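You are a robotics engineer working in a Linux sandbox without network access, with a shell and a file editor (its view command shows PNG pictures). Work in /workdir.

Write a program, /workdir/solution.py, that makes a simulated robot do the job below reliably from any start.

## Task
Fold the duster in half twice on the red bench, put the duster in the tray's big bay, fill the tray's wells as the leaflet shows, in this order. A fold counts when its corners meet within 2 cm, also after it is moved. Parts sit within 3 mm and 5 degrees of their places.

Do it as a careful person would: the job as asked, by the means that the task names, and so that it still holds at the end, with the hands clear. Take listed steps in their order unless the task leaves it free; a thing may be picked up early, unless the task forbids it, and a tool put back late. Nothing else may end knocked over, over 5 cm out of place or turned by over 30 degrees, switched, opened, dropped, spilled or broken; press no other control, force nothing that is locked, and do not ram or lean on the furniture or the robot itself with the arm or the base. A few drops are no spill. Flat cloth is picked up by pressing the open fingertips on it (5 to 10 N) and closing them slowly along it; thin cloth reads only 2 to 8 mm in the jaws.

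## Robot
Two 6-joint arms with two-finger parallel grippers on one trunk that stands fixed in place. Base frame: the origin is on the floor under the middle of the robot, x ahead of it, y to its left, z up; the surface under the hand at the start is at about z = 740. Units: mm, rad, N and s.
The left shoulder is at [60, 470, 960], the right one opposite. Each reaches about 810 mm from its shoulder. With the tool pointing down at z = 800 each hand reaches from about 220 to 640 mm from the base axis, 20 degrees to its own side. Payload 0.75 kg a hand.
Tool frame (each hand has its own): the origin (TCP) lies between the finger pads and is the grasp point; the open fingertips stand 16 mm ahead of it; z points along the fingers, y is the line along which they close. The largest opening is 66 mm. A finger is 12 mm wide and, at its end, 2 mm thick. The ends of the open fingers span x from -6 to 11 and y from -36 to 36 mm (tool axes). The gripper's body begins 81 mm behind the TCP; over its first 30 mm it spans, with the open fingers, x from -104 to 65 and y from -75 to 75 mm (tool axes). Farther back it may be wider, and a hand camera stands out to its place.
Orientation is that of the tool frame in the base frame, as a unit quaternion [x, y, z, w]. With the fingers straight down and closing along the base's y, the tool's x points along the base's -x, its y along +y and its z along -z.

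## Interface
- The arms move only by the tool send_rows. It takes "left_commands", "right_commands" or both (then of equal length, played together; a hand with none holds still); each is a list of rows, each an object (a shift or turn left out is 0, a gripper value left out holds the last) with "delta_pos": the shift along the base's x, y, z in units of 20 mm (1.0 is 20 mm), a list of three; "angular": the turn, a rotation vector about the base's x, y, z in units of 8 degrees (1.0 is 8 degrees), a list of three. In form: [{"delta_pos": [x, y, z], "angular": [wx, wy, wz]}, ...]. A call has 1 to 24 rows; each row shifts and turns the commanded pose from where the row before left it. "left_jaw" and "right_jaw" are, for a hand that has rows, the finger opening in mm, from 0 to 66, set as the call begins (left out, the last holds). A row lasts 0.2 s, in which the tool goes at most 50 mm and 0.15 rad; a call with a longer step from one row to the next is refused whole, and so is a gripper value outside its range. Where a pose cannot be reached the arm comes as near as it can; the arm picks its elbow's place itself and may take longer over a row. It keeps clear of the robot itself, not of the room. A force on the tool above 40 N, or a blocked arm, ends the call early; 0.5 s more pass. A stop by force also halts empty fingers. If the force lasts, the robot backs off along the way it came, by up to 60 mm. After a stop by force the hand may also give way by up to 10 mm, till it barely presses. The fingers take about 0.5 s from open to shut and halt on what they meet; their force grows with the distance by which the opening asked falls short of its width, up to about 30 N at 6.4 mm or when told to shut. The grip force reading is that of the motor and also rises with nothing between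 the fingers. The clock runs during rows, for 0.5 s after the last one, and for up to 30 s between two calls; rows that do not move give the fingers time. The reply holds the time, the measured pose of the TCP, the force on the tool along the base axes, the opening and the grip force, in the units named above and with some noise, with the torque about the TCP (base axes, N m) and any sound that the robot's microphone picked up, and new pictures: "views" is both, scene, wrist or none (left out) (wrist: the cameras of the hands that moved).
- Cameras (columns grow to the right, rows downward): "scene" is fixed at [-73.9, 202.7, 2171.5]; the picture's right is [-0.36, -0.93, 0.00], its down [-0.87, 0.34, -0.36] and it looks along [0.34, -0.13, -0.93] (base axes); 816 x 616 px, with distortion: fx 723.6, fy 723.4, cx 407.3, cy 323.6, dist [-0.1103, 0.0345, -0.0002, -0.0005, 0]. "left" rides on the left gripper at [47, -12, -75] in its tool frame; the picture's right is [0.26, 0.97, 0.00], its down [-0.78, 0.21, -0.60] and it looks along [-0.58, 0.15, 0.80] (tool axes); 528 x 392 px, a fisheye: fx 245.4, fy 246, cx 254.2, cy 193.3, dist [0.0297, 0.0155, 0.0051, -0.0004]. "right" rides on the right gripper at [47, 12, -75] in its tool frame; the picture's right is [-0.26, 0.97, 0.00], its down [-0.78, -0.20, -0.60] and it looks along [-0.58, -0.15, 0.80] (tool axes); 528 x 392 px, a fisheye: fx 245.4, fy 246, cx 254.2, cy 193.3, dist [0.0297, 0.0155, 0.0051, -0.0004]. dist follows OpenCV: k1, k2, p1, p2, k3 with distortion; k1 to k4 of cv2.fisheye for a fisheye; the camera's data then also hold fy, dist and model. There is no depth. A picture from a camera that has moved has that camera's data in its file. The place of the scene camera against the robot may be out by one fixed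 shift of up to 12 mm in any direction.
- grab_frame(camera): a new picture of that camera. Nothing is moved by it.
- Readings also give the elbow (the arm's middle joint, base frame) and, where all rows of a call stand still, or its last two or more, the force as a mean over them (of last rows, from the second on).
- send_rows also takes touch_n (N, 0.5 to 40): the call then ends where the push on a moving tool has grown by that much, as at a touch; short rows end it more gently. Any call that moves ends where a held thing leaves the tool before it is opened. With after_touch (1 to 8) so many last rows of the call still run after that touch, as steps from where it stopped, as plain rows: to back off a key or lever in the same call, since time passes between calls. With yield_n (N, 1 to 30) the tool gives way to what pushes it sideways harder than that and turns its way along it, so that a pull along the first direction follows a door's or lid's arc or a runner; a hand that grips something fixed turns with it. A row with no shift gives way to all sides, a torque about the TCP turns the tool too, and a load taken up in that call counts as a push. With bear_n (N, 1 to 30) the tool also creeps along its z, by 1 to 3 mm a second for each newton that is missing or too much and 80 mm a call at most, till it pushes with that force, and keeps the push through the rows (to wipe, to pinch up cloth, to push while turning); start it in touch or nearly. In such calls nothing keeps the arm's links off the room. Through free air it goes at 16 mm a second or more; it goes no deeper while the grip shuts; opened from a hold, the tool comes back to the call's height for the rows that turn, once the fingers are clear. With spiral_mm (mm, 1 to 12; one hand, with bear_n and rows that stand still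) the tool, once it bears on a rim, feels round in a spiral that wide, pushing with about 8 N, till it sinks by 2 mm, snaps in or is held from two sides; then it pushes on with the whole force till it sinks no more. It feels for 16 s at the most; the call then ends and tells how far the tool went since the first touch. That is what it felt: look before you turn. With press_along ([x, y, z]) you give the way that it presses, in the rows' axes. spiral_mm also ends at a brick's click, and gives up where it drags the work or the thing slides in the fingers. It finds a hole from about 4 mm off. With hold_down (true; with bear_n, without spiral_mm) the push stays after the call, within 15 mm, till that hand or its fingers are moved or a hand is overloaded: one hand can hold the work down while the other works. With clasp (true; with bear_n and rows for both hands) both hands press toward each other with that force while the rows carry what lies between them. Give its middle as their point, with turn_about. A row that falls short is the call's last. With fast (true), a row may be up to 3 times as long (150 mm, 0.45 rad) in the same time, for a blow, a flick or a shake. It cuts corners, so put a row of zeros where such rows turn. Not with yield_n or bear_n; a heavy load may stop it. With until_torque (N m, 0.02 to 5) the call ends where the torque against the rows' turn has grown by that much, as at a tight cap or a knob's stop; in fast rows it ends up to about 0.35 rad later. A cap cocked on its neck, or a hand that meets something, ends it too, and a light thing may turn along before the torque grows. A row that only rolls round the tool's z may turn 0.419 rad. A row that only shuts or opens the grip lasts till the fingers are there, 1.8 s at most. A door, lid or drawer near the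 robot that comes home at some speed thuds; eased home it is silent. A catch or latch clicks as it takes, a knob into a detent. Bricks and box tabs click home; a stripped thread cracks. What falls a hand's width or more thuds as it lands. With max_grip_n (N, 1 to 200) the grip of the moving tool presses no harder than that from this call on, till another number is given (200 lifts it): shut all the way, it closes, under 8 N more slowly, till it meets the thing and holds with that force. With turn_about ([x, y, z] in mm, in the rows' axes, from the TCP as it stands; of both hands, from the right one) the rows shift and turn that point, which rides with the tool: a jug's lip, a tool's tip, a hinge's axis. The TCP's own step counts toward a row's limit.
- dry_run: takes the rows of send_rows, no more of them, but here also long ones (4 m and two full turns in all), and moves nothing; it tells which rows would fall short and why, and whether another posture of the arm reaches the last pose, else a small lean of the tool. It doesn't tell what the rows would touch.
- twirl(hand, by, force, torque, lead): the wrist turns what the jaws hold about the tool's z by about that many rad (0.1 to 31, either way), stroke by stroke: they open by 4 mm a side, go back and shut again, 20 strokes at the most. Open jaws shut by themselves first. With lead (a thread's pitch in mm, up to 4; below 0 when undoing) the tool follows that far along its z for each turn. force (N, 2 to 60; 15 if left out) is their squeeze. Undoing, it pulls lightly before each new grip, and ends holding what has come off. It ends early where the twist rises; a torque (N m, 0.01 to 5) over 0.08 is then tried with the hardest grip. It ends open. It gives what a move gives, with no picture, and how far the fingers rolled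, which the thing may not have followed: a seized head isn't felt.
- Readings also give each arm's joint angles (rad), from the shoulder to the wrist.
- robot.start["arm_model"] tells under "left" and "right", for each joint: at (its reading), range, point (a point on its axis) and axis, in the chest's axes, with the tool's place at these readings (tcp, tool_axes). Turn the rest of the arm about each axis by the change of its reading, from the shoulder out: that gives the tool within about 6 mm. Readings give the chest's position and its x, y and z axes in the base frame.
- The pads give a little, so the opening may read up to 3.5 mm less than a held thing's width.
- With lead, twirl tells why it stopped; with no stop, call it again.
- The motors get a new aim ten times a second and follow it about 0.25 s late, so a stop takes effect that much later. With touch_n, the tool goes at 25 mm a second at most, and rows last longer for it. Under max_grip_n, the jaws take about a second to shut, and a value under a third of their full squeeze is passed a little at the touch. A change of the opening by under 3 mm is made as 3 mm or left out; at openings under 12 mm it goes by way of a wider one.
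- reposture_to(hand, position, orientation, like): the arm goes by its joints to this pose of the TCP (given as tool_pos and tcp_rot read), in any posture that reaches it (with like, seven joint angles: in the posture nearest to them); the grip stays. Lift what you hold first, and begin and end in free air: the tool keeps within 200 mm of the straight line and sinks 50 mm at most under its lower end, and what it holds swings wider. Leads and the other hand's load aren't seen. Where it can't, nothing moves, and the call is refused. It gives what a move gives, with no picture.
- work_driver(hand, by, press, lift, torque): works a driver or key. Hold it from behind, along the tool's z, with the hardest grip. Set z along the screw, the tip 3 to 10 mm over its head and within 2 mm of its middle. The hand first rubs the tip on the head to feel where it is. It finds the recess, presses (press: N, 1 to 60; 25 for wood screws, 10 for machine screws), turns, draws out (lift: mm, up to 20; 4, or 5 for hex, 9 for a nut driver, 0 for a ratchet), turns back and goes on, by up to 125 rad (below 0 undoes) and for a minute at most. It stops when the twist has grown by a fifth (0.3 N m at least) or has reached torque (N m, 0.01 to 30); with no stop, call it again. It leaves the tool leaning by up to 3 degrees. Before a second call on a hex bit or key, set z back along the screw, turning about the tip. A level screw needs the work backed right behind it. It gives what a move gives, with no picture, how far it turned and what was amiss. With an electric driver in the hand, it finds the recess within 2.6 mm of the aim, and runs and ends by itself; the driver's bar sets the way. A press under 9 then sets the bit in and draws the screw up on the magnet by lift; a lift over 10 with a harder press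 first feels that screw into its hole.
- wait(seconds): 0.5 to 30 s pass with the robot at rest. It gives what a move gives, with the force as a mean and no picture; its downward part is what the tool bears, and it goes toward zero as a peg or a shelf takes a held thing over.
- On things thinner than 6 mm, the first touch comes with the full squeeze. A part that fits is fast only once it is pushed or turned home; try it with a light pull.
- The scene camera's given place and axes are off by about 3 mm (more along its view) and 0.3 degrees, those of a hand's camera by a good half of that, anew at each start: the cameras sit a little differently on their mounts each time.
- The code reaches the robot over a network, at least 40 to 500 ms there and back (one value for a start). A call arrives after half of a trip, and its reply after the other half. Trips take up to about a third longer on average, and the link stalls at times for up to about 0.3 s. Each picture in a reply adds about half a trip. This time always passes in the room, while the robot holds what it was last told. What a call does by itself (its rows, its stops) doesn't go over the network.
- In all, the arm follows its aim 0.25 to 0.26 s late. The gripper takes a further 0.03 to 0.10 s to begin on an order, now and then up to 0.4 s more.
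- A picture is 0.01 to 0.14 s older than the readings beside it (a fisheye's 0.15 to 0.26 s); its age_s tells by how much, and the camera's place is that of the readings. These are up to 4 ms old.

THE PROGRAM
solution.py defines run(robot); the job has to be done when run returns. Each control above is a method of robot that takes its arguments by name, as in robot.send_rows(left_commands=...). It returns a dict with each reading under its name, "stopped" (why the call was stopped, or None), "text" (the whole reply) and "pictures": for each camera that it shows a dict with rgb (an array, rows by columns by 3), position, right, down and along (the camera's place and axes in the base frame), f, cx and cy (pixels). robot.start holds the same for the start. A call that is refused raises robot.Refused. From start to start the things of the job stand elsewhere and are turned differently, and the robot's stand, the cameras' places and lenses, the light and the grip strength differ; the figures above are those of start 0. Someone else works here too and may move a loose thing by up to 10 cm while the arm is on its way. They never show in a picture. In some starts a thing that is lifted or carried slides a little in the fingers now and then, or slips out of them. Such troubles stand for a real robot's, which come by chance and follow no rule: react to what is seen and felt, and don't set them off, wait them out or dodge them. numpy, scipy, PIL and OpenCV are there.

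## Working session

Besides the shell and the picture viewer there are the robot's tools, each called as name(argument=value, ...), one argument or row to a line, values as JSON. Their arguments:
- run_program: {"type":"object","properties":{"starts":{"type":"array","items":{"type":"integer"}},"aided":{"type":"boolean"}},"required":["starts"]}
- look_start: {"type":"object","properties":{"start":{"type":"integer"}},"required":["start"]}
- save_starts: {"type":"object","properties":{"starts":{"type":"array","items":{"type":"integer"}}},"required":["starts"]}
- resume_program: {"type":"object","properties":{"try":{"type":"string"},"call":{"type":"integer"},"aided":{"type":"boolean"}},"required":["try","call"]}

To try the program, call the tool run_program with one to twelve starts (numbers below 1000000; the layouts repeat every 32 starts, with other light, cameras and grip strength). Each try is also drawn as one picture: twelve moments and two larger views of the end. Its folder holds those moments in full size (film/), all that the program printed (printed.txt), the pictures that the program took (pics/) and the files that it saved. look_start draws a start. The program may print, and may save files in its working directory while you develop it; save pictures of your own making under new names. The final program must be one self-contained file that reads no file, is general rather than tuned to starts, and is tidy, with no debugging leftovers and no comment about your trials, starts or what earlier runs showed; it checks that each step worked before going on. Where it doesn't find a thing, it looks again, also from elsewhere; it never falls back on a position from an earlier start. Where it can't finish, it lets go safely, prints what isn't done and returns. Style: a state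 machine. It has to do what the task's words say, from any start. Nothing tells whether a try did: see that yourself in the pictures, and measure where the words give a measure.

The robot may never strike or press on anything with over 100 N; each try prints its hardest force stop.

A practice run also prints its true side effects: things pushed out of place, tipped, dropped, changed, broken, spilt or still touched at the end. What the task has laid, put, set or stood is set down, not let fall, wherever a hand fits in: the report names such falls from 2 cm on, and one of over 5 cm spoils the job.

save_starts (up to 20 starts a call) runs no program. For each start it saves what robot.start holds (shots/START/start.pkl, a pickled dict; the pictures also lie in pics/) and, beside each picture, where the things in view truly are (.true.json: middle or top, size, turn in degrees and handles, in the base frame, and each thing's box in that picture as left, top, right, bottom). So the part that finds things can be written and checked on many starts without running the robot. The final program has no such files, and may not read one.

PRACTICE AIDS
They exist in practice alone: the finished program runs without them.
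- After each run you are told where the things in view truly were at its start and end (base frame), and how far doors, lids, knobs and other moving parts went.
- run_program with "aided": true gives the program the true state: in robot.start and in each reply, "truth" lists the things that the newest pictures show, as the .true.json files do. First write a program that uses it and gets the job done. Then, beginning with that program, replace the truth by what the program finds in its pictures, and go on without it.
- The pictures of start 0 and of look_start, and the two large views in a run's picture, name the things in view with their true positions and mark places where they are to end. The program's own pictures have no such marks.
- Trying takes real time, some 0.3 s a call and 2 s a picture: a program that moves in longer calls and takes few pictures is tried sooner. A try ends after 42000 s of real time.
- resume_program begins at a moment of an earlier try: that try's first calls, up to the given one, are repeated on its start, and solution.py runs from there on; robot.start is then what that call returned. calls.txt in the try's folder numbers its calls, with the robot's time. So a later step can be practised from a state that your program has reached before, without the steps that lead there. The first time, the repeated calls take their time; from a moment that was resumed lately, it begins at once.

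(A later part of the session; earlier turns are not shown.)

```bash
cd /workdir/dev; cat src/43_pinch.py; cat exp32.py
```

```text
# ---------------------------------------------------------------- holding the duster

CORNER_GAP = 44.0       # openings that gather a corner, an edge and the twice folded duster
EDGE_GAP = 34.0
PACKET_GAP = 50.0
HEM_GAP, HEM_BITE = 30.0, 29.0          # the opening at a hem, and how much of it is over the cloth
SCOOP_GAP, SCOOP_BITE = 42.0, 32.0      # the same for two plies
CORNER_DEPTH = 0.45     # how far inside a corner the fingertips meet, as a share of the opening
EMPTY_GAP = 0.6         # shut jaws read less with nothing between them
LOOSE_GAP = 5.5         # two plies that read more let the inner one slide out
PRESS_N = 8.5           # as read, with the joints' friction
HANDS_APART = 18.0


def tip_of(arm):
    return arm.p + arm.axes[:, 2] * TIP


def press(rig, poses):
    """Press fingertips on the bench in these poses (arm -> pose), keeping the jaws level."""
    def aim(arm, force):
        q = arm.as_read(*poses[arm])[2]
        p, axes = arm.offset(*poses[arm], q, -arm.give(q, HAND_LENGTH + TIP) * force)
        return p, turn(along(yaw_of(axes)) * rolls[arm]) @ axes

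    forces, rolls = dict.fromkeys(poses, 7.0), dict.fromkeys(poses, 0.0)
    for _ in range(5):
        rig.move({arm: [aim(arm, force)] for arm, force in forces.items()}, speed=50, free=False, rest=2)
        dbg("   press", [(a.name[0], round(a.force[2]), round(a.axes[2, 1] / DEG, 1), round(tip_of(a)[2], 1)) for a in forces])
        askew = {arm: arm.axes[2, 1] - poses[arm][1][2, 1] for arm in forces}
        forces = {arm: force + 3 * (arm.force[2] < PRESS_N) for arm, force in forces.items()
                  if arm.force[2] < PRESS_N or abs(askew[arm]) > 0.45 * DEG}
        for arm in forces:
            rolls[arm] -= 0.8 * askew[arm]
        if not forces:
            return


def pinch_poses(arm, site, point, ridge, gap, price=lambda yaw, pitch: 0.0):
    """(cost, pose) of the poses whose open fingertips both touch the bench at a point, the best
    first: upright, and shutting across the heading ridge."""
    found, point = [], at_height(point, BENCH_Z + 1)
    point[2] += site.floor(point) - BENCH_Z
    for yaw, pitch in itertools.product(ridge + np.arange(0, 360, 12) * DEG,
                                        np.arange(-28, 50, 7) * DEG):
        cost = 2 * wrap(yaw - ridge, np.pi) ** 2 + 0.5 * abs(pitch) + price(yaw, pitch)
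        pose = pitched(point, yaw, pitch, TIP)
        if cost < 6 and room(pose, gap, site.blocks()) > 5 and arm.reaches(*pose):
            found.append((cost + 8 * max(0, 0.12 - arm.slack(*pose)), pose))
    return sorted(found, key=lambda choice: choice[0])


def check_holding(arms):
    for arm in arms:
        if arm.gap < EMPTY_GAP:
            raise Trouble(f"the {arm.name} hand does not hold the duster")


def hover(rig, site, poses):
    """Bring open hands over their poses; gives the duster's outline as each of them sees it."""
    above = {arm: aloft(arm, shifted(pose, UP * 12 - pose[1][:, 2] * 38), 0) for arm, pose in poses.items()}
    if len(poses) == 2 and norm(poses[rig.left][0] - poses[rig.right][0]) < 200:
        travel(rig, {rig.right: above[rig.right]})
    travel(rig, above, jaws=dict.fromkeys(poses, OPEN))
    outlines = {arm: Outline([rig.look(arm)], site, site.floor(p) + CLOTH_Z - BENCH_Z)
                for arm, (p, _) in poses.items()}
    for arm, (p, axes) in poses.items():
        if not outlines[arm].covers(p + axes[:, 2] * TIP + BALL * 14).any():
            raise Trouble("the duster is not where it was")
    return outlines


def pinch(rig, poses, gap, rise=20.0):
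    """Press the fingertips on the cloth, shut them along it and raise it a little."""
    rig.move({arm: [shifted(pose, UP * 18)] for arm, pose in poses.items()},
             jaws=dict.fromkeys(poses, gap))
    press(rig, poses)
    dbg("   pressed", [(a.name[0], round(yaw_of(a.axes) / DEG), round(norm(tilt_of(a.axes)) / DEG), a.p - p[0], a.force.round(), rig.look(a) and "") for a, p in poses.items()])
    rig.grip(dict.fromkeys(poses, 0), rows=6, max_grip_n=40)
    rig.move({arm: [shifted(pose, UP * rise)] for arm, pose in poses.items()}, speed=60)
    dbg("   pinched", [arm.gap for arm in poses], [tip_of(arm) for arm in poses])


def corner_poses(arm, site, corner, gap, backward=1.5):
    """The pinch_poses at a corner, with a price on those whose camera faces off the duster."""
    return pinch_poses(arm, site, corner.point + corner.inward * gap * CORNER_DEPTH,
                       heading(corner.inward), gap,
                       lambda yaw, pitch: backward * (along(yaw) @ corner.inward < 0.2))


def pinch_corner(rig, site, arm, corner, gap, backward=1.5):
    """Pinch a corner, keeping off the other hand. Gives the hand's heading less that of the
    corner's diagonal."""
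    other = rig.other(arm)
    pose = next((pose for _, pose in corner_poses(arm, site, corner, gap, backward)
                 if all(apart({arm: shifted(pose, UP * rise), other: other.aim}, OPEN) > HANDS_APART
                        for rise in (0, 50, 100))), None)
    if pose is None:
        raise Trouble(f"the {arm.name} hand can't get at the duster's corner")
    seen = hover(rig, site, {arm: pose})[arm].corner_near(corner.point, corner.inward, 30) or corner
    dbg("   close look", arm.name, seen.point - corner.point, round(seen.angle / DEG))
    pinch(rig, {arm: shifted(pose, at_height(seen.point - corner.point, 0))}, gap)
    check_holding([arm])
    return wrap(yaw_of(pose[1]) - heading(seen.inward))


@dataclass
class Edge:
    """A place on the duster's outline."""
    point: np.ndarray
    inward: np.ndarray

    def poses(self, arm, site, inset, gap, price):
        return pinch_poses(arm, site, self.point + self.inward * inset, heading(self.inward), gap, price)


def facing(direction, weight, best_pitch=0.0):
    """A price on the poses whose camera faces otherwise."""
    return lambda yaw, pitch: weight * abs(wrap(yaw - heading(direction))) + abs(pitch - best_pitch)


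def best_pair(choices, gap=OPEN):
    """The cost and the poses of the best two choices (arm -> pinch_poses) that leave each other room."""
    pairs = itertools.product(*(own[:30] for own in choices.values()))
    for pair in sorted(pairs, key=lambda pair: sum(cost ** 2 for cost, _ in pair)):
        poses = {arm: pose for arm, (_, pose) in zip(choices, pair)}
        if apart(poses, gap) > 10:
            return sum(cost for cost, _ in pair), poses
    return np.inf, None


def plan_edges(site, edges, inset, weight):
    """The best_pair for pinching two edges (arm -> Edge) that face each other."""
    return best_pair({arm: edge.poses(arm, site, inset, EDGE_GAP, facing(edge.inward, weight))
                      for arm, edge in edges.items()})


def find_edges(rig, site, edges, poses):
    """The poses, shifted as far as a close look shows their edges to be off."""
    if not poses:
        raise Trouble("the hands can't get at the duster's edges")
    found = {}
    for arm, outline in hover(rig, site, poses).items():
        seen = outline.crossing(edges[arm].point, edges[arm].inward, 25)
        if seen is None:
            raise Trouble("the duster's edge is not where it should be")
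        dbg("   edge", arm.name, seen - edges[arm].point)
        found[arm] = shifted(poses[arm], seen - edges[arm].point)
    return found


def release(rig, arms):
    rig.grip(dict.fromkeys(arms, 22), rows=4)
    rig.move({arm: [aloft(arm, shifted(arm.aim, UP * 25 - arm.aim[1][:, 2] * 35), 0)] for arm in arms},
             speed=80, rest=2)


def scoop(rig, poses, inward):
    """Take all plies at an edge: one finger pins them while the other pushes them up against it."""
    poses = {arm: (p + UP, turn(leaning(heading(inward), 2.5 * DEG)) @ axes) for arm, (p, axes) in poses.items()}
    rig.move({arm: [shifted(pose, UP * 18)] for arm, pose in poses.items()}, jaws=dict.fromkeys(poses, SCOOP_GAP))
    press(rig, poses)
    dbg("   scoop", [(a.name[0], round(yaw_of(a.axes) / DEG), round(norm(tilt_of(a.axes)) / DEG), a.p - p[0], a.force.round(), rig.look(a) and "") for a, p in poses.items()])
    for gap, lead in zip(np.linspace(SCOOP_GAP, 0, 4)[1:], (4, 0, 0)):
        rig.move({arm: [shifted(arm.aim, inward * (SCOOP_GAP / 6 + lead))] for arm in poses},
                 jaws=dict.fromkeys(poses, gap), free=False, max_grip_n=40)
    rig.grip(dict.fromkeys(poses, 0), rows=4)
    for _ in range(3):
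        loose = [arm for arm in poses if arm.gap > LOOSE_GAP]
        dbg("   squeeze", [arm.gap for arm in poses])
        if not loose:
            break
        rig.grip(dict.fromkeys(loose, 14))
        rig.grip(dict.fromkeys(loose, 0), rows=4, max_grip_n=200)
    rig.move({arm: [shifted(pose, inward * SCOOP_GAP / 2 + UP * 20)] for arm, pose in poses.items()}, speed=60)
    dbg("   scooped", [arm.gap for arm in poses], [tip_of(arm) for arm in poses])


class Hold:
    """Both hands holding the duster along a line.

    The span is that line's length, and the yaws are the hands' headings when it runs along y.
    """

    def __init__(self, rig, site, span=None, yaws=None):
        self.rig, self.site = rig, site
        self.span = span or norm(self.line()) + 3
        self.yaws = yaws or {arm: yaw_of(arm.axes) - self.swing() for arm in rig.arms}
        self.last = {arm: arm.aim for arm in rig.arms}

    def line(self):
        return tip_of(self.rig.left) - tip_of(self.rig.right)

    def middle(self):
        return tip_of(self.rig.right) + self.line() / 2

    def swing(self):
        return wrap(heading(self.line()) - np.pi / 2)

    def at(self, x, y, height, swing=0.0, slack=0.0):
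        """The next poses, with the line's middle this high over the bench."""
        half = along(swing + np.pi / 2) * (self.span - slack) / 2
        self.last = pair_poses({arm: np.array([x, y, BENCH_Z + height]) + half * arm.side for arm in self.yaws},
                               {arm: yaw + swing for arm, yaw in self.yaws.items()},
                               self.last, self.site.blocks() if height < 80 else self.site.fixtures())
        return self.last

    def go(self, *steps, speed=100.0, rest=1):
        done = self.rig.move({arm: [step[arm] for step in steps] for arm in self.rig.arms},
                             speed, rest=rest)
        dbg("   go", [(a.gap, tip_of(a).round(), round(yaw_of(a.axes)/DEG), round(norm(tilt_of(a.axes))/DEG)) for a in self.rig.arms])
        check_holding(self.rig.arms)
        if not done:
            raise Trouble(f"the duster could not be moved: {self.rig.halt}")

    def lift(self, length, x, y):
        """Raise the line till this length hangs from it, turning it to run along y."""
        start, swing = self.middle() - UP * BENCH_Z, self.swing()
        end = np.array([x, y, length + 30])
        slack = max(self.span - norm(self.line()), 0)
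        stages = [(0.35, 0.35, 0), (0.8, 0.75, 0)] + [
            (1, 1, turned) for turned in np.linspace(0, 1, 2 + int(abs(swing) / 0.35))[1:]]
        self.go(*(self.at(*(start + (end - start) * [share, share, rise]), swing * (1 - turned),
                          slack * (1 - turned)) for share, rise, turned in stages), speed=120)

    def draw_on(self, length, y, *route):
        """Let this length hang in front of the bench, then draw it on over the edge, which
        smooths it, by a route of (x, height)."""
        before = self.site.front - 24
        self.go(self.at(before, y, length + 30), rest=3)
        self.go(*(self.at(x, y, height) for x, height in ((before, 75 + length / 2), *route)), speed=80)


def put_down_duster(rig, site):
    """Lay the duster on the bench, however the hands have it."""
    holding = [arm for arm in rig.arms if EMPTY_GAP <= arm.gap < 12]
    for arm in rig.arms:
        if arm not in holding and norm(arm.p - arm.rest[0]) > 30:
            rig.grip({arm: arm.gap + 14})
            rig.move({arm: [aloft(arm, shifted(arm.aim, -arm.aim[1][:, 2] * 20))]}, speed=90)
            travel(rig, {arm: arm.rest}, jaws={arm: OPEN})
    if not holding:
        return
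    if max(tip_of(arm)[2] for arm in holding) > BENCH_Z + 60:
        x, spread = max(site.front, 270), 110 * (len(holding) - 1)
        rig.move({arm: [arm.eased(np.array([x + ahead, site.lane / 2 + arm.side * spread, BENCH_Z + height]),
                                  -arm.side * np.pi / 4, most=80 * DEG, tip=TIP) or arm.aim
                        for ahead, height in ((70, 380), (100, 200), (250, 25))] for arm in holding},
                 speed=110)
    rig.grip(dict.fromkeys(holding, 30), rows=4)
    travel(rig, {arm: arm.rest for arm in holding})

def peek(g,site,arm,o,tag,**k):
    F=o.frame();z=site.floor(o.middle)
    for h,a in ((36,0),(50,25)):
        p=arm.eased(at_height(F[0],z)+along(-45*DEG)*a+UP*h,-45*DEG,tip=TIP,most=20*DEG)
        if p and room(p,OPEN,site.blocks())>5: 
            (g.move({arm:[p]},rest=2) if a and norm(arm.p-p[0])<60 else travel(g,{arm:p},jaws={arm:OPEN}));g.look(arm);keep('peek',F,TC(),tag,a)
    rec(tag,F=F,box=np.array(o.box()),**k);travel(g,{arm:arm.rest})
def stow(rig,site,corner,v,F):
    arm=rig.right;ty=site.tray[2];mid=site.on_tray(*BIG_BAY[:2],TRAY_FLOOR_Z)
    if v==0:
        way=along(ty-np.pi/4);yaw=heading(-way)+pinch_corner(rig,site,arm,corner,PACKET_GAP,backward=0);end=mid+way*82
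    else:
        bite={1:32,2:24,3:28}[v]
        P,inw,way=(corner.point,unit(F[0]-F[2]),along(ty-np.pi/4)) if v<3 else ((F[1]+F[2])/2,unit(np.cross(UP,F[2]-F[1])),along(ty-np.pi/2))
        ridge=heading(inw)+np.pi/2
        ch=pinch_poses(arm,site,P+inw*(bite-SCOOP_GAP/2),ridge,SCOOP_GAP,lambda y,p:8*abs(wrap(y-ridge,np.pi)))
        if not ch: raise Trouble('no stow pose')
        pose=ch[0][1];o=hover(rig,site,{arm:pose})[arm]
        seen=(o.corner_near(P,inw,30) or corner).point if v<3 else o.crossing(P,inw,25)
        seen=P if seen is None else seen
        scoop(rig,{arm:shifted(pose,at_height(seen-P,0))},inw);check_holding([arm]);rig.look(arm);rec('Xs',v=v,g=arm.gap)
        yaw=heading(-way)+wrap(yaw_of(pose[1])-heading(inw));end=mid+way*((110 if v<3 else 80)-bite)
    route=[arm.eased(end-way*back+UP*height,yaw,tip=TIP) for back,height in ((280,55),(200,62),(120,62),(50,45),(0,14)) if back<max((end-tip_of(arm))@way-20,60)]
    if not route[-1] or not rig.move({arm:list(filter(None,route))},speed=60): raise Trouble("the duster could not be drawn into the tray")
    check_holding([arm]);release(rig,[arm])
_ph=pinch_heap
def pinch_heap(rig,site,o,attempt):
    u=int(RNG.choice(3)) if max(o.box())<200 and min(o.box())>140 else -1;dbg('UNFOLD',u)
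    if u<1: return _ph(rig,site,o,1 if u==0 else attempt)
    F=o.frame();inw=unit(F[2]-F[0]);point=F[0]+inw*(55 if u==1 else 100)
    for arm in sorted(rig.arms,key=lambda arm:-arm.side*point[1]):
        for _,pose in pinch_poses(arm,site,point,heading(inw),24):
            hover(rig,site,{arm:pose});pinch(rig,{arm:pose},24);check_holding([arm]);return arm
    raise Trouble('no unfold pose')
class Job3(Job):
    STATES={k:(100,v[1]) for k,v in Job.STATES.items()}
    def smooth(s):
        global WIPE_HEIGHT,WIPE_LINES
        WIPE_HEIGHT=int(RNG.choice([-2,1]));WIPE_LINES=115,int(RNG.choice([27,21]));rec('F2',h=WIPE_HEIGHT,l=WIPE_LINES[1])
        return Job.smooth(s)
    def over(s): return s.rig.robot.tt>1150
    def stow(s):
        peek(s.rig,s.site,s.rig.left,s.outline,'X')
        if max(s.outline.box())>174: return 'done' if s.over() else 'shake_out'
        view_wells(s.rig,s.site,150);s.v=int(RNG.choice([1,1,2,2,3,3,3]))
        stow(s.rig,s.site,s.closed_corner(),s.v,s.outline.frame());return 'check_bay'
    def check_bay(s):
        r=Job.check_bay(s);s.stowed=False
        if s.site.floor(s.outline.middle)>BENCH_Z: peek(s.rig,s.site,s.rig.right,s.outline,'near',v=s.v,mid=to_local(s.site.tray,s.outline.middle))
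        return 'done' if s.over() else 'shake_out'
    def read_duster(s): return 'done' if s.rig.robot.tt>1350 else Job.read_duster(s)
def run(robot):
    global RNG
    RNG=np.random.default_rng(int(abs(robot.start['left_tool_pos'][0])*1000+robot.start['right_tool_pos'][2]*10))
    Job3(robot).work()
```

```bash
cd /workdir/dev; cat src/60_job.py; cat src/40_cloth.py
```

```text
# ---------------------------------------------------------------- keeping track

def look_round(rig, site, turned):
    """Views of the whole bench; turned asks for other viewpoints than the usual ones."""
    views = []
    for x, y, yaw in ((360, 200, -25), (480, 300, 0), (330, 470, 10)):
        poses = {arm: arm.eased(np.array([x + 40 * turned, arm.side * y, 980.0 - 40 * turned]),
                                arm.side * (yaw - 50 * turned) * DEG) for arm in rig.arms}
        travel(rig, poses, jaws=dict.fromkeys(poses, OPEN))
        views += [rig.look(arm) for arm in rig.arms]
    travel(rig, {arm: arm.rest for arm in rig.arms})
    return views + [rig.overview()]


def view_wells(rig, site, y):
    """A view of the wells from this y of the tray, by which the tray's place is measured anew.
    If the tray is not there, it is searched for."""
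    pose = rig.right.gazing(site.on_tray(-170, y, 900), site.on_tray(-110, 0), below=8 * DEG)
    if pose:
        travel(rig, {rig.right: pose}, jaws={rig.right: OPEN})
    view = rig.look(rig.right)
    try:
        measure_tray(site, view, [])
    except Trouble:
        place = find_tray(look_round(rig, site, turned=False))
        site.tray = site.tray if place is None else place
        raise
    return view


def bench_spots(site, ys):
    return Grid((site.front + 55, 760), ys, 20).points(BENCH_Z).reshape(-1, 3)


def in_the_way(site, outline, point, margin=0.0):
    """Whether a part that stands here could be swept by the duster or the hands that hold it."""
    x, y = point[:2] - margin
    return (x < site.hem + 345 and y < site.lane + 260
            or x < site.hem + 200 and y < site.strip_y + DUSTER / 2 + 80
            or norm((outline.points - point)[:, :2]).min() < 80 + margin)


def side_spots(site, outline, part):
    """Places to the left of the duster's way for a part; those that are packed last go farthest."""
    wish = part.foot[0], 340 if part.shape.round else 470
    return sorted((spot for spot in bench_spots(site, (100, site.bench[1] + 605))
                   if not in_the_way(site, outline, spot, 15) and 250 < norm(spot[:2] - LEFT_SHOULDER) < 660),
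                  key=lambda spot: norm(spot[:2] - wish))


def middle_spots(rig, site):
    """Places where the right hand can take a part upright, the best for both hands first."""
    return sorted((spot for spot in bench_spots(site, (-240, 60)) if rig.right.slack(spot + UP * 55, DOWN) > 0.08),
                  key=lambda spot: norm(spot[:2] - [370, -20]))


def free_hands(rig, site):
    """Set down whatever the hands hold, and draw them back."""
    for arm in rig.arms:
        if arm.held and arm.gap > 10:
            try:
                stand_part(rig, site, arm, sorted(bench_spots(site, (-200, 500)), key=lambda spot: norm(spot - arm.p)))
            except Trouble:
                if arm.held:
                    rig.move({arm: [(at_height(arm.p, BENCH_Z + 25), arm.axes)]}, speed=25, touch_n=12)
                    let_go(rig, arm, arm.held.carried(arm.aim), 14)
        arm.held = None
    put_down_duster(rig, site)


# ---------------------------------------------------------------- the state machine

class Job:
    """Each state is a method that does one step, checks it and names the next state."""

    # state: how often it may be tried (for each part), and the state that follows a Trouble
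    STATES = {
        "survey": (2, "survey"),
        "find_parts": (10, "find_parts"),
        "read_duster": (60, "read_duster"),
        "clear_lane": (5, "find_parts"),
        "shake_out": (18, "read_duster"),
        "spread": (18, "read_duster"),
        "fold_once": (18, "read_duster"),
        "check_strip": (18, "read_duster"),
        "fold_again": (12, "read_duster"),
        "smooth": (12, "check_packet"),
        "check_packet": (12, "read_duster"),
        "stow": (6, "check_bay"),
        "check_bay": (8, "read_duster"),
        "next_part": (30, "next_part"),
        "hand_over": (8, "find_parts"),
        "seat": (6, "check_wells"),
        "check_wells": (8, "check_wells"),
    }

    def __init__(self, robot):
        self.rig = Rig(robot)
        self.site = None
        self.views = []
        self.outline = None
        self.name = None        # the part in hand
        self.setbacks = 0       # since the duster was last shaken out or folded
        self.balked = False     # whether a fold has been tried on it as it lies
        self.stowed = False
        self.tries = collections.Counter()

    def tried(self, state):
        return self.tries[state, self.name]

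    def urgency(self, part):
        """The order in which parts are cleared away: those that have given trouble come last."""
        return self.tries["clear_lane", part.name], part.shape.round, -part.foot[1]

    def closed_corner(self):
        """The corner of the twice folded duster in which its creases meet."""
        return max(self.outline.corners(), key=lambda corner: corner.point @ [1, -1, 0])

    def survey(self):
        self.site, self.views = survey(self.rig)
        return "find_parts"

    def find_parts(self):
        site = self.site
        wanted = [name for name in WELLS if name not in site.filled]
        for turned in (False, True):
            views, self.views = self.views or look_round(self.rig, site, turned), []
            for name in wanted:
                last = site.parts.pop(name, None)
                part = find_part(name, views, site, near=last and last.middle)
                if part:
                    site.parts[name] = part
            wanted = [name for name in wanted if name not in site.parts]
            if not wanted:
                break
        self.name = None
        return "next_part" if self.stowed else "read_duster"

    def read_duster(self):
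        self.outline = see_duster(self.rig, self.site)
        return self.duster_step()

    def duster_step(self):
        site = self.site
        self.name = next((part.name for part in sorted(site.parts.values(), key=self.urgency)
                          if in_the_way(site, self.outline, part.middle)
                          and plan_grasp(self.rig.left, site, part, to_seat=False)), None)
        if self.name:
            return "clear_lane"
        if self.setbacks > 5:
            return "shake_out"
        return "fold_once" if is_spread(self.outline) and not self.balked else "spread"

    def clear_lane(self):
        rig, site = self.rig, self.site
        take_part(rig, site, rig.left, self.name, to_seat=False)
        stand_part(rig, site, rig.left, side_spots(site, self.outline, site.parts[self.name]))
        state = self.duster_step()
        return state if state == "clear_lane" else "read_duster"

    def spread(self):
        self.setbacks, self.balked = self.setbacks + 1, False
        hold = take_side(self.rig, self.site, self.outline, self.tried("spread") - 1)
        if not hold:
            return "shake_out"
        lay_flat(hold)
        return "read_duster"

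    def shake_out(self):
        self.setbacks, self.balked = 0, False
        lay_flat(shake_out(self.rig, self.site, self.outline, self.tried("shake_out") - 1))
        return "read_duster"

    def fold_once(self):
        self.setbacks, self.balked = self.setbacks + 1, True
        corners = see_near_corners(self.rig, self.site, self.outline)
        if not are_sharp(corners):
            return "spread"
        fold_once(self.rig, self.site, corners)
        self.setbacks = 0
        return "check_strip"

    def check_strip(self):
        self.outline = see_duster(self.rig, self.site)
        return "fold_again" if is_folded(self.outline, 1) else self.duster_step()

    def fold_again(self):
        corners = see_near_corners(self.rig, self.site, self.outline)
        if not are_sharp(corners, 12):
            return "spread"
        fold_again(self.rig, self.site, corners)
        return "smooth"

    def smooth(self):
        self.outline = see_duster(self.rig, self.site)
        if not is_folded(self.outline, 2):
            return self.duster_step()
        frame = self.outline.frame()
        way = unit(frame[0] - frame[1] + frame[3] - frame[2])
        for ahead in WIPE_LINES:
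            smooth(self.rig, self.site, frame[0] + np.cross(way, UP) * ahead, way)
            keep("rec", "W%d" % (ahead < 50), dict(x=self.rig.look(self.rig.left) and 0))
        return "check_packet"

    def check_packet(self):
        self.outline = see_duster(self.rig, self.site)
        return "stow" if is_folded(self.outline, 2) else self.duster_step()

    def stow(self):
        rig, site = self.rig, self.site
        view_wells(rig, site, 150)
        stow(rig, site, self.closed_corner())
        return "check_bay"

    def check_bay(self):
        site = self.site
        self.outline = see_duster(self.rig, site, site.on_tray(*BIG_BAY[:2]), TRAY_FLOOR_Z + 6)
        beyond = outside_by(to_local(site.tray, self.outline.points), *BIG_BAY).max()
        dbg("bay", beyond)
        if max(self.outline.box()) > DUSTER / 2 + 45:
            return "read_duster"
        self.stowed = beyond < 8
        return "next_part" if self.stowed else "stow"

    def next_part(self):
        site = self.site
        self.name = next((name for name in WELLS if name not in site.filled), None)
        if self.name is None:
            return "check_wells"
        if self.name not in site.parts:
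            return "find_parts"
        part = site.parts[self.name]
        ready = part.lean < 10 * DEG and plan_grasp(self.rig.right, site, part, to_seat=True)
        return "seat" if ready else "hand_over"

    def hand_over(self):
        """Stand the part where the right hand, which alone reaches the wells, can take it upright."""
        rig, site = self.rig, self.site
        part = site.parts[self.name]
        arms = sorted(rig.arms, key=lambda arm: -arm.side * part.middle[1])
        arm = next((arm for arm in arms if plan_grasp(arm, site, part, to_seat=False)), arms[0])
        travel(rig, {rig.other(arm): rig.other(arm).rest})
        take_part(rig, site, arm, self.name, to_seat=False)
        stand_part(rig, site, arm, middle_spots(rig, site))
        return "next_part"

    def seat(self):
        rig, site = self.rig, self.site
        travel(rig, {rig.left: rig.left.rest})
        take_part(rig, site, rig.right, self.name, to_seat=True)
        seat_part(rig, site, rig.right)
        view = rig.look(rig.right)
        measure_tray(site, view, [])
        return "next_part" if sits_in_well(site, self.name, [view]) else "check_wells"

    def check_wells(self):
        site = self.site
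        views = [view_wells(self.rig, site, y) for y in (150, -110)]
        site.filled = [name for name in WELLS if sits_in_well(site, name, views)]
        return "done" if len(site.filled) == len(WELLS) else "find_parts"

    def undone(self):
        filled = self.site.filled if self.site else []
        return (([] if self.stowed else ["the duster is not folded and in the big bay"])
                + [f"the {name} is not in its well" for name in WELLS if name not in filled])

    def make_safe(self):
        try:
            if self.site:
                free_hands(self.rig, self.site)
        except (Trouble, self.rig.robot.Refused) as trouble:
            print(f"freeing the hands: {trouble}")

    def work(self):
        state = "survey"
        while state != "done":
            limit, fallback = self.STATES[state]
            self.tries[state, self.name] += 1
            if self.tried(state) > limit:
                break
            keep("state", state, self.name)
            try:
                state = getattr(self, state)()
            except (Trouble, self.rig.robot.Refused) as trouble:
                print(f"{state}: {trouble}")
                self.make_safe()
                state = fallback
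        self.make_safe()
        print("Not done: " + "; ".join(self.undone()) if self.undone() else "The kit is packed.")


def run(robot):
    Job(robot).work()
# ---------------------------------------------------------------- seeing the duster

DUSTER = 314.0
CLOTH_Z = BENCH_Z + 2
CLOTH_GRID = Grid((170, 860), (-560, 400), 1.5)


def largest_patch(mask):
    count, labels, stats, _ = cv2.connectedComponentsWithStats(mask.astype(np.uint8))
    return labels == 1 + np.argmax(stats[1:, cv2.CC_STAT_AREA]) if count > 1 else mask > 0


def cloth_pixels(view, site):
    """Where a picture shows the duster, and where the bare bench.

    Its sheen is as pale as the tray's wood, so pale pixels count only off the tray.
    """
    rgb = cv2.GaussianBlur(balanced(view), (0, 0), 0.8)
    red, yellow = hues(rgb)
    tint = (red > 0.02) & (red < 0.32) & (rgb[..., 0] > 32)
    sure = cv2.morphologyEx(np.uint8(tint & (yellow > 0.58)), cv2.MORPH_OPEN, disc(1))
    pale = np.uint8(tint & (yellow > 0.26) & (rgb[..., 0] > 90))
    blot_out(pale, view, to_world(site.tray, box_corners(
        *((-side / 2 - 4, side / 2 + 4) for side in TRAY_SIZE), (BENCH_Z, TRAY_RIM_Z + 3))))
    cloth = (cv2.dilate(sure, disc(1)) > 0) & (yellow > 0.45) | (cv2.erode(pale, disc(1)) > 0)
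    return np.uint8(cloth), np.uint8(is_bench(rgb) & ~cloth)


@dataclass
class Corner:
    point: np.ndarray
    angle: float
    sides: np.ndarray       # the two directions in which the outline leaves it
    index: int

    @property
    def inward(self):
        return unit(self.sides.sum(0))


class Outline:
    """The duster's outline on the bench, carved out of several views."""

    def __init__(self, views, site, z=CLOTH_Z):
        points = CLOTH_GRID.points(z)
        seen, cloth, bench = np.zeros((3,) + points.shape[:2])
        for view in views:
            layers = np.dstack([view.clear, *cloth_pixels(view, site)]) * view.clear[..., None]
            layers = view.sample(layers.astype(np.float32), points) > 0.5
            seen, cloth, bench = seen + layers[..., 0], cloth + layers[..., 1], bench + layers[..., 2]
        self.bare = (bench > 0).astype(np.uint8)
        mask = ((2 * cloth >= np.maximum(seen, 1)) & (bench == 0)
                & (outside_by(to_local(site.tray, points), *WELL_BAY) > 0)).astype(np.uint8)
        self.mask = ndimage.binary_fill_holes(
            largest_patch(cv2.morphologyEx(mask, cv2.MORPH_CLOSE, disc(2)))).astype(np.uint8)
        self.area = self.mask.sum() * CLOTH_GRID.step ** 2
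        if self.area < 1000:
            raise Trouble("the duster is not in view")
        cells = cv2.findContours(self.mask, cv2.RETR_EXTERNAL, cv2.CHAIN_APPROX_NONE)[0][0][:, 0]
        loop = ndimage.gaussian_filter1d(CLOTH_GRID.place(cells), 1.0, axis=0, mode="wrap")
        run = np.r_[0, np.cumsum(norm(np.diff(loop, axis=0)))]
        marks = np.arange(run[-1])
        self.points = np.c_[np.interp(marks, run, loop[:, 0]), np.interp(marks, run, loop[:, 1]),
                            np.full(len(marks), z)]
        self.middle = points[self.mask > 0].mean(0)

    def covers(self, points):
        return sample(self.mask, CLOTH_GRID.cell(np.atleast_2d(points)), cv2.INTER_NEAREST) > 0

    def stretch(self, start, end):
        return self.points[np.arange(start, end) % len(self.points)]

    def corners(self, widest=135 * DEG):
        """The convex corners, with their sides fitted as straight lines."""
        ahead, behind = (unit(np.roll(self.points, k, 0) - self.points) for k in (-18, 18))
        angles = np.arccos(np.clip((ahead * behind).sum(1), -1, 1))
        angles[~self.covers(self.points + unit(ahead + behind) * 6)] = np.pi
        found = []
        for i in np.flatnonzero((angles == ndimage.minimum_filter1d(angles, 31, mode="wrap"))
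                                & (angles < widest)):
            runs = self.stretch(i + 5, i + 32), self.stretch(i - 31, i - 4)[::-1]
            sides = unit([run[14:].mean(0) - run[:13].mean(0) for run in runs])
            angle = np.arccos(np.clip(sides[0] @ sides[1], -1, 1))
            found.append(Corner(self.points[i] - unit(sides.sum(0)) * 2.5, angle, sides, i))
        return found

    def is_free(self, corner):
        """Whether the bare bench shows round a corner, so that no shadow of the robot cuts it."""
        around = corner.point + 10 * np.array([-corner.inward, *-corner.sides])
        return self.shows_bench(around).sum() >= 2

    def corner_near(self, point, inward, within):
        """The free corner that faces this way and lies nearest to a point, or None."""
        corners = [corner for corner in self.corners() if self.is_free(corner)
                   and corner.inward @ inward > 0.6 and norm((corner.point - point)[:2]) < within]
        return min(corners, key=lambda corner: norm(corner.point - point), default=None)

    def crossing(self, point, inward, within):
        """Where a line through a point enters the outline from the bare bench, or None."""
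        line = point + np.arange(-within, within, 0.5)[:, None] * inward
        inside = sample(self.mask.astype(np.float32), CLOTH_GRID.cell(line)) > 0.5
        entries = line[1:][inside[1:] & ~inside[:-1]]
        return next((entry for entry in entries if self.shows_bench(entry - inward * 6)[0]), None)

    def shows_bench(self, points):
        return sample(self.bare, CLOTH_GRID.cell(np.atleast_2d(points)), cv2.INTER_NEAREST) > 0

    def box(self):
        """The short and the long side of the smallest rectangle round it."""
        return sorted(cv2.minAreaRect(np.float32(self.points[:, :2]))[1])

    def meeting(self, point, ways):
        """Where the two sides that leave a point these ways would meet if their corner were
        not turned over."""
        normals, levels = [], []
        for way in ways:
            marks = point + np.arange(25, 80, 3)[:, None] * unit(way)
            run = self.points[norm(self.points - marks[:, None]).argmin(1), :2]
            dx, dy, x, y = cv2.fitLine(np.float32(run), cv2.DIST_HUBER, 0, 0.01, 0.01)[:, 0]
            normals.append((dy, -dx))
            levels.append(dy * x - dx * y)
        return at_height(np.linalg.lstsq(normals, levels, rcond=None)[0], point[2])

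    def frame(self):
        """The meetings of its four sides: near left, near right, far right and far left."""
        box = np.c_[cv2.boxPoints(cv2.minAreaRect(np.float32(self.points[:, :2]))), [self.middle[2]] * 4]
        box = box[np.argsort([heading(corner - box.mean(0)) for corner in box])]
        box = np.roll(box, -np.argmin(unit(np.roll(box, -1, 0) - box)[:, 1]), 0)
        return np.array([self.meeting(box[i], box[[i - 1, i - 3]] - box[i]) for i in range(4)])


def is_spread(outline):
    """Whether it lies open, with a side toward the robot."""
    frame = outline.frame()
    sides = np.roll(frame, -1, 0) - frame
    return (outline.area > 0.62 * DUSTER ** 2 and abs(norm(sides[0]) - DUSTER + 5) < 15
            and abs(unit(sides[0])[0]) < 0.4 and abs(unit(sides[[1, 3]]) @ unit(sides[0])).max() < 0.25)


def is_folded(outline, times):
    """Whether its outline is that of a duster folded in half so many times."""
    excess = outline.box() - DUSTER / np.array([2, times])
    return outline.area > 0.88 * DUSTER ** 2 / 2 ** times and -12 < excess.min() and excess.max() < 28


def see_duster(rig, site, target=None, z=CLOTH_Z):
    """Look at the duster with both hands, then from above with the arms out of the way."""
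    target = np.array([site.front + 190, site.lane, z]) if target is None else target
    travel(rig, {arm: arm.gazing((min(target[0], 430), site.lane + arm.side * 210, 1080), target,
                                 below=14 * DEG) for arm in rig.arms},
           jaws=dict.fromkeys(rig.arms, OPEN))
    views = [rig.look(arm) for arm in rig.arms]
    travel(rig, {arm: arm.rest for arm in rig.arms})
    outline = Outline(views + [rig.overview()], site, z)
    dbg("see", outline.area / DUSTER ** 2, np.array(outline.box()), [(*k.point[:2].astype(int).tolist(), round(k.angle / DEG)) for k in outline.corners()])
    dbg("   frame", outline.frame()[:, :2].round().tolist())
    keep("outline", outline)
    return outline


class CloseLook:
    """A corner of the laid out duster, whose sides leave it about these ways, as the hand over it
    sees it: its tip, and how much of a square corner is missing there."""

    def __init__(self, view, site, guess, ways):
        points, inward = Outline([view], site).points, unit(ways.sum(0))
        points = points[norm(points - guess) < 65]
        if len(points) < 20:
            raise Trouble("the duster's corner is not where it should be")
        depth = points @ inward - (points @ inward).min()
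        self.ways = ways
        self.point = points[depth < 2].mean(0) - inward * 2
        self.blunt = np.ptp(points[depth < 7] @ np.cross(inward, UP)) / 2 - 7
        dbg("   near corner", self.point, self.point - guess, self.blunt)


def see_near_corners(rig, site, outline):
    frame = outline.frame()
    guesses = {rig.left: (frame[0], unit(frame[[3, 1]] - frame[0])),
               rig.right: (frame[1], unit(frame[[2, 0]] - frame[1]))}
    poses = {arm: arm.eased(point + ways.sum(0) * 18 + UP * 75, heading(ways.sum(0)), tip=TIP)
             for arm, (point, ways) in guesses.items()}
    if not all(poses.values()) or min(room(pose, OPEN, site.blocks()) for pose in poses.values()) < 5:
        raise Trouble("the hands can't get over the duster's corners")
    travel(rig, poses, jaws=dict.fromkeys(poses, OPEN))
    return {arm: CloseLook(rig.look(arm), site, *guess) for arm, guess in guesses.items()}


def are_sharp(corners, within=9.0):
    return max(corner.blunt for corner in corners.values()) < within


def edge_axes(corners):
    """The middle of the edge between two corners (left, right), and the directions along it to the
    left and across it."""
    left, right = (corner.point for corner in corners.values())
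    return (left + right) / 2, unit(left - right), np.cross(unit(left - right), UP)
```

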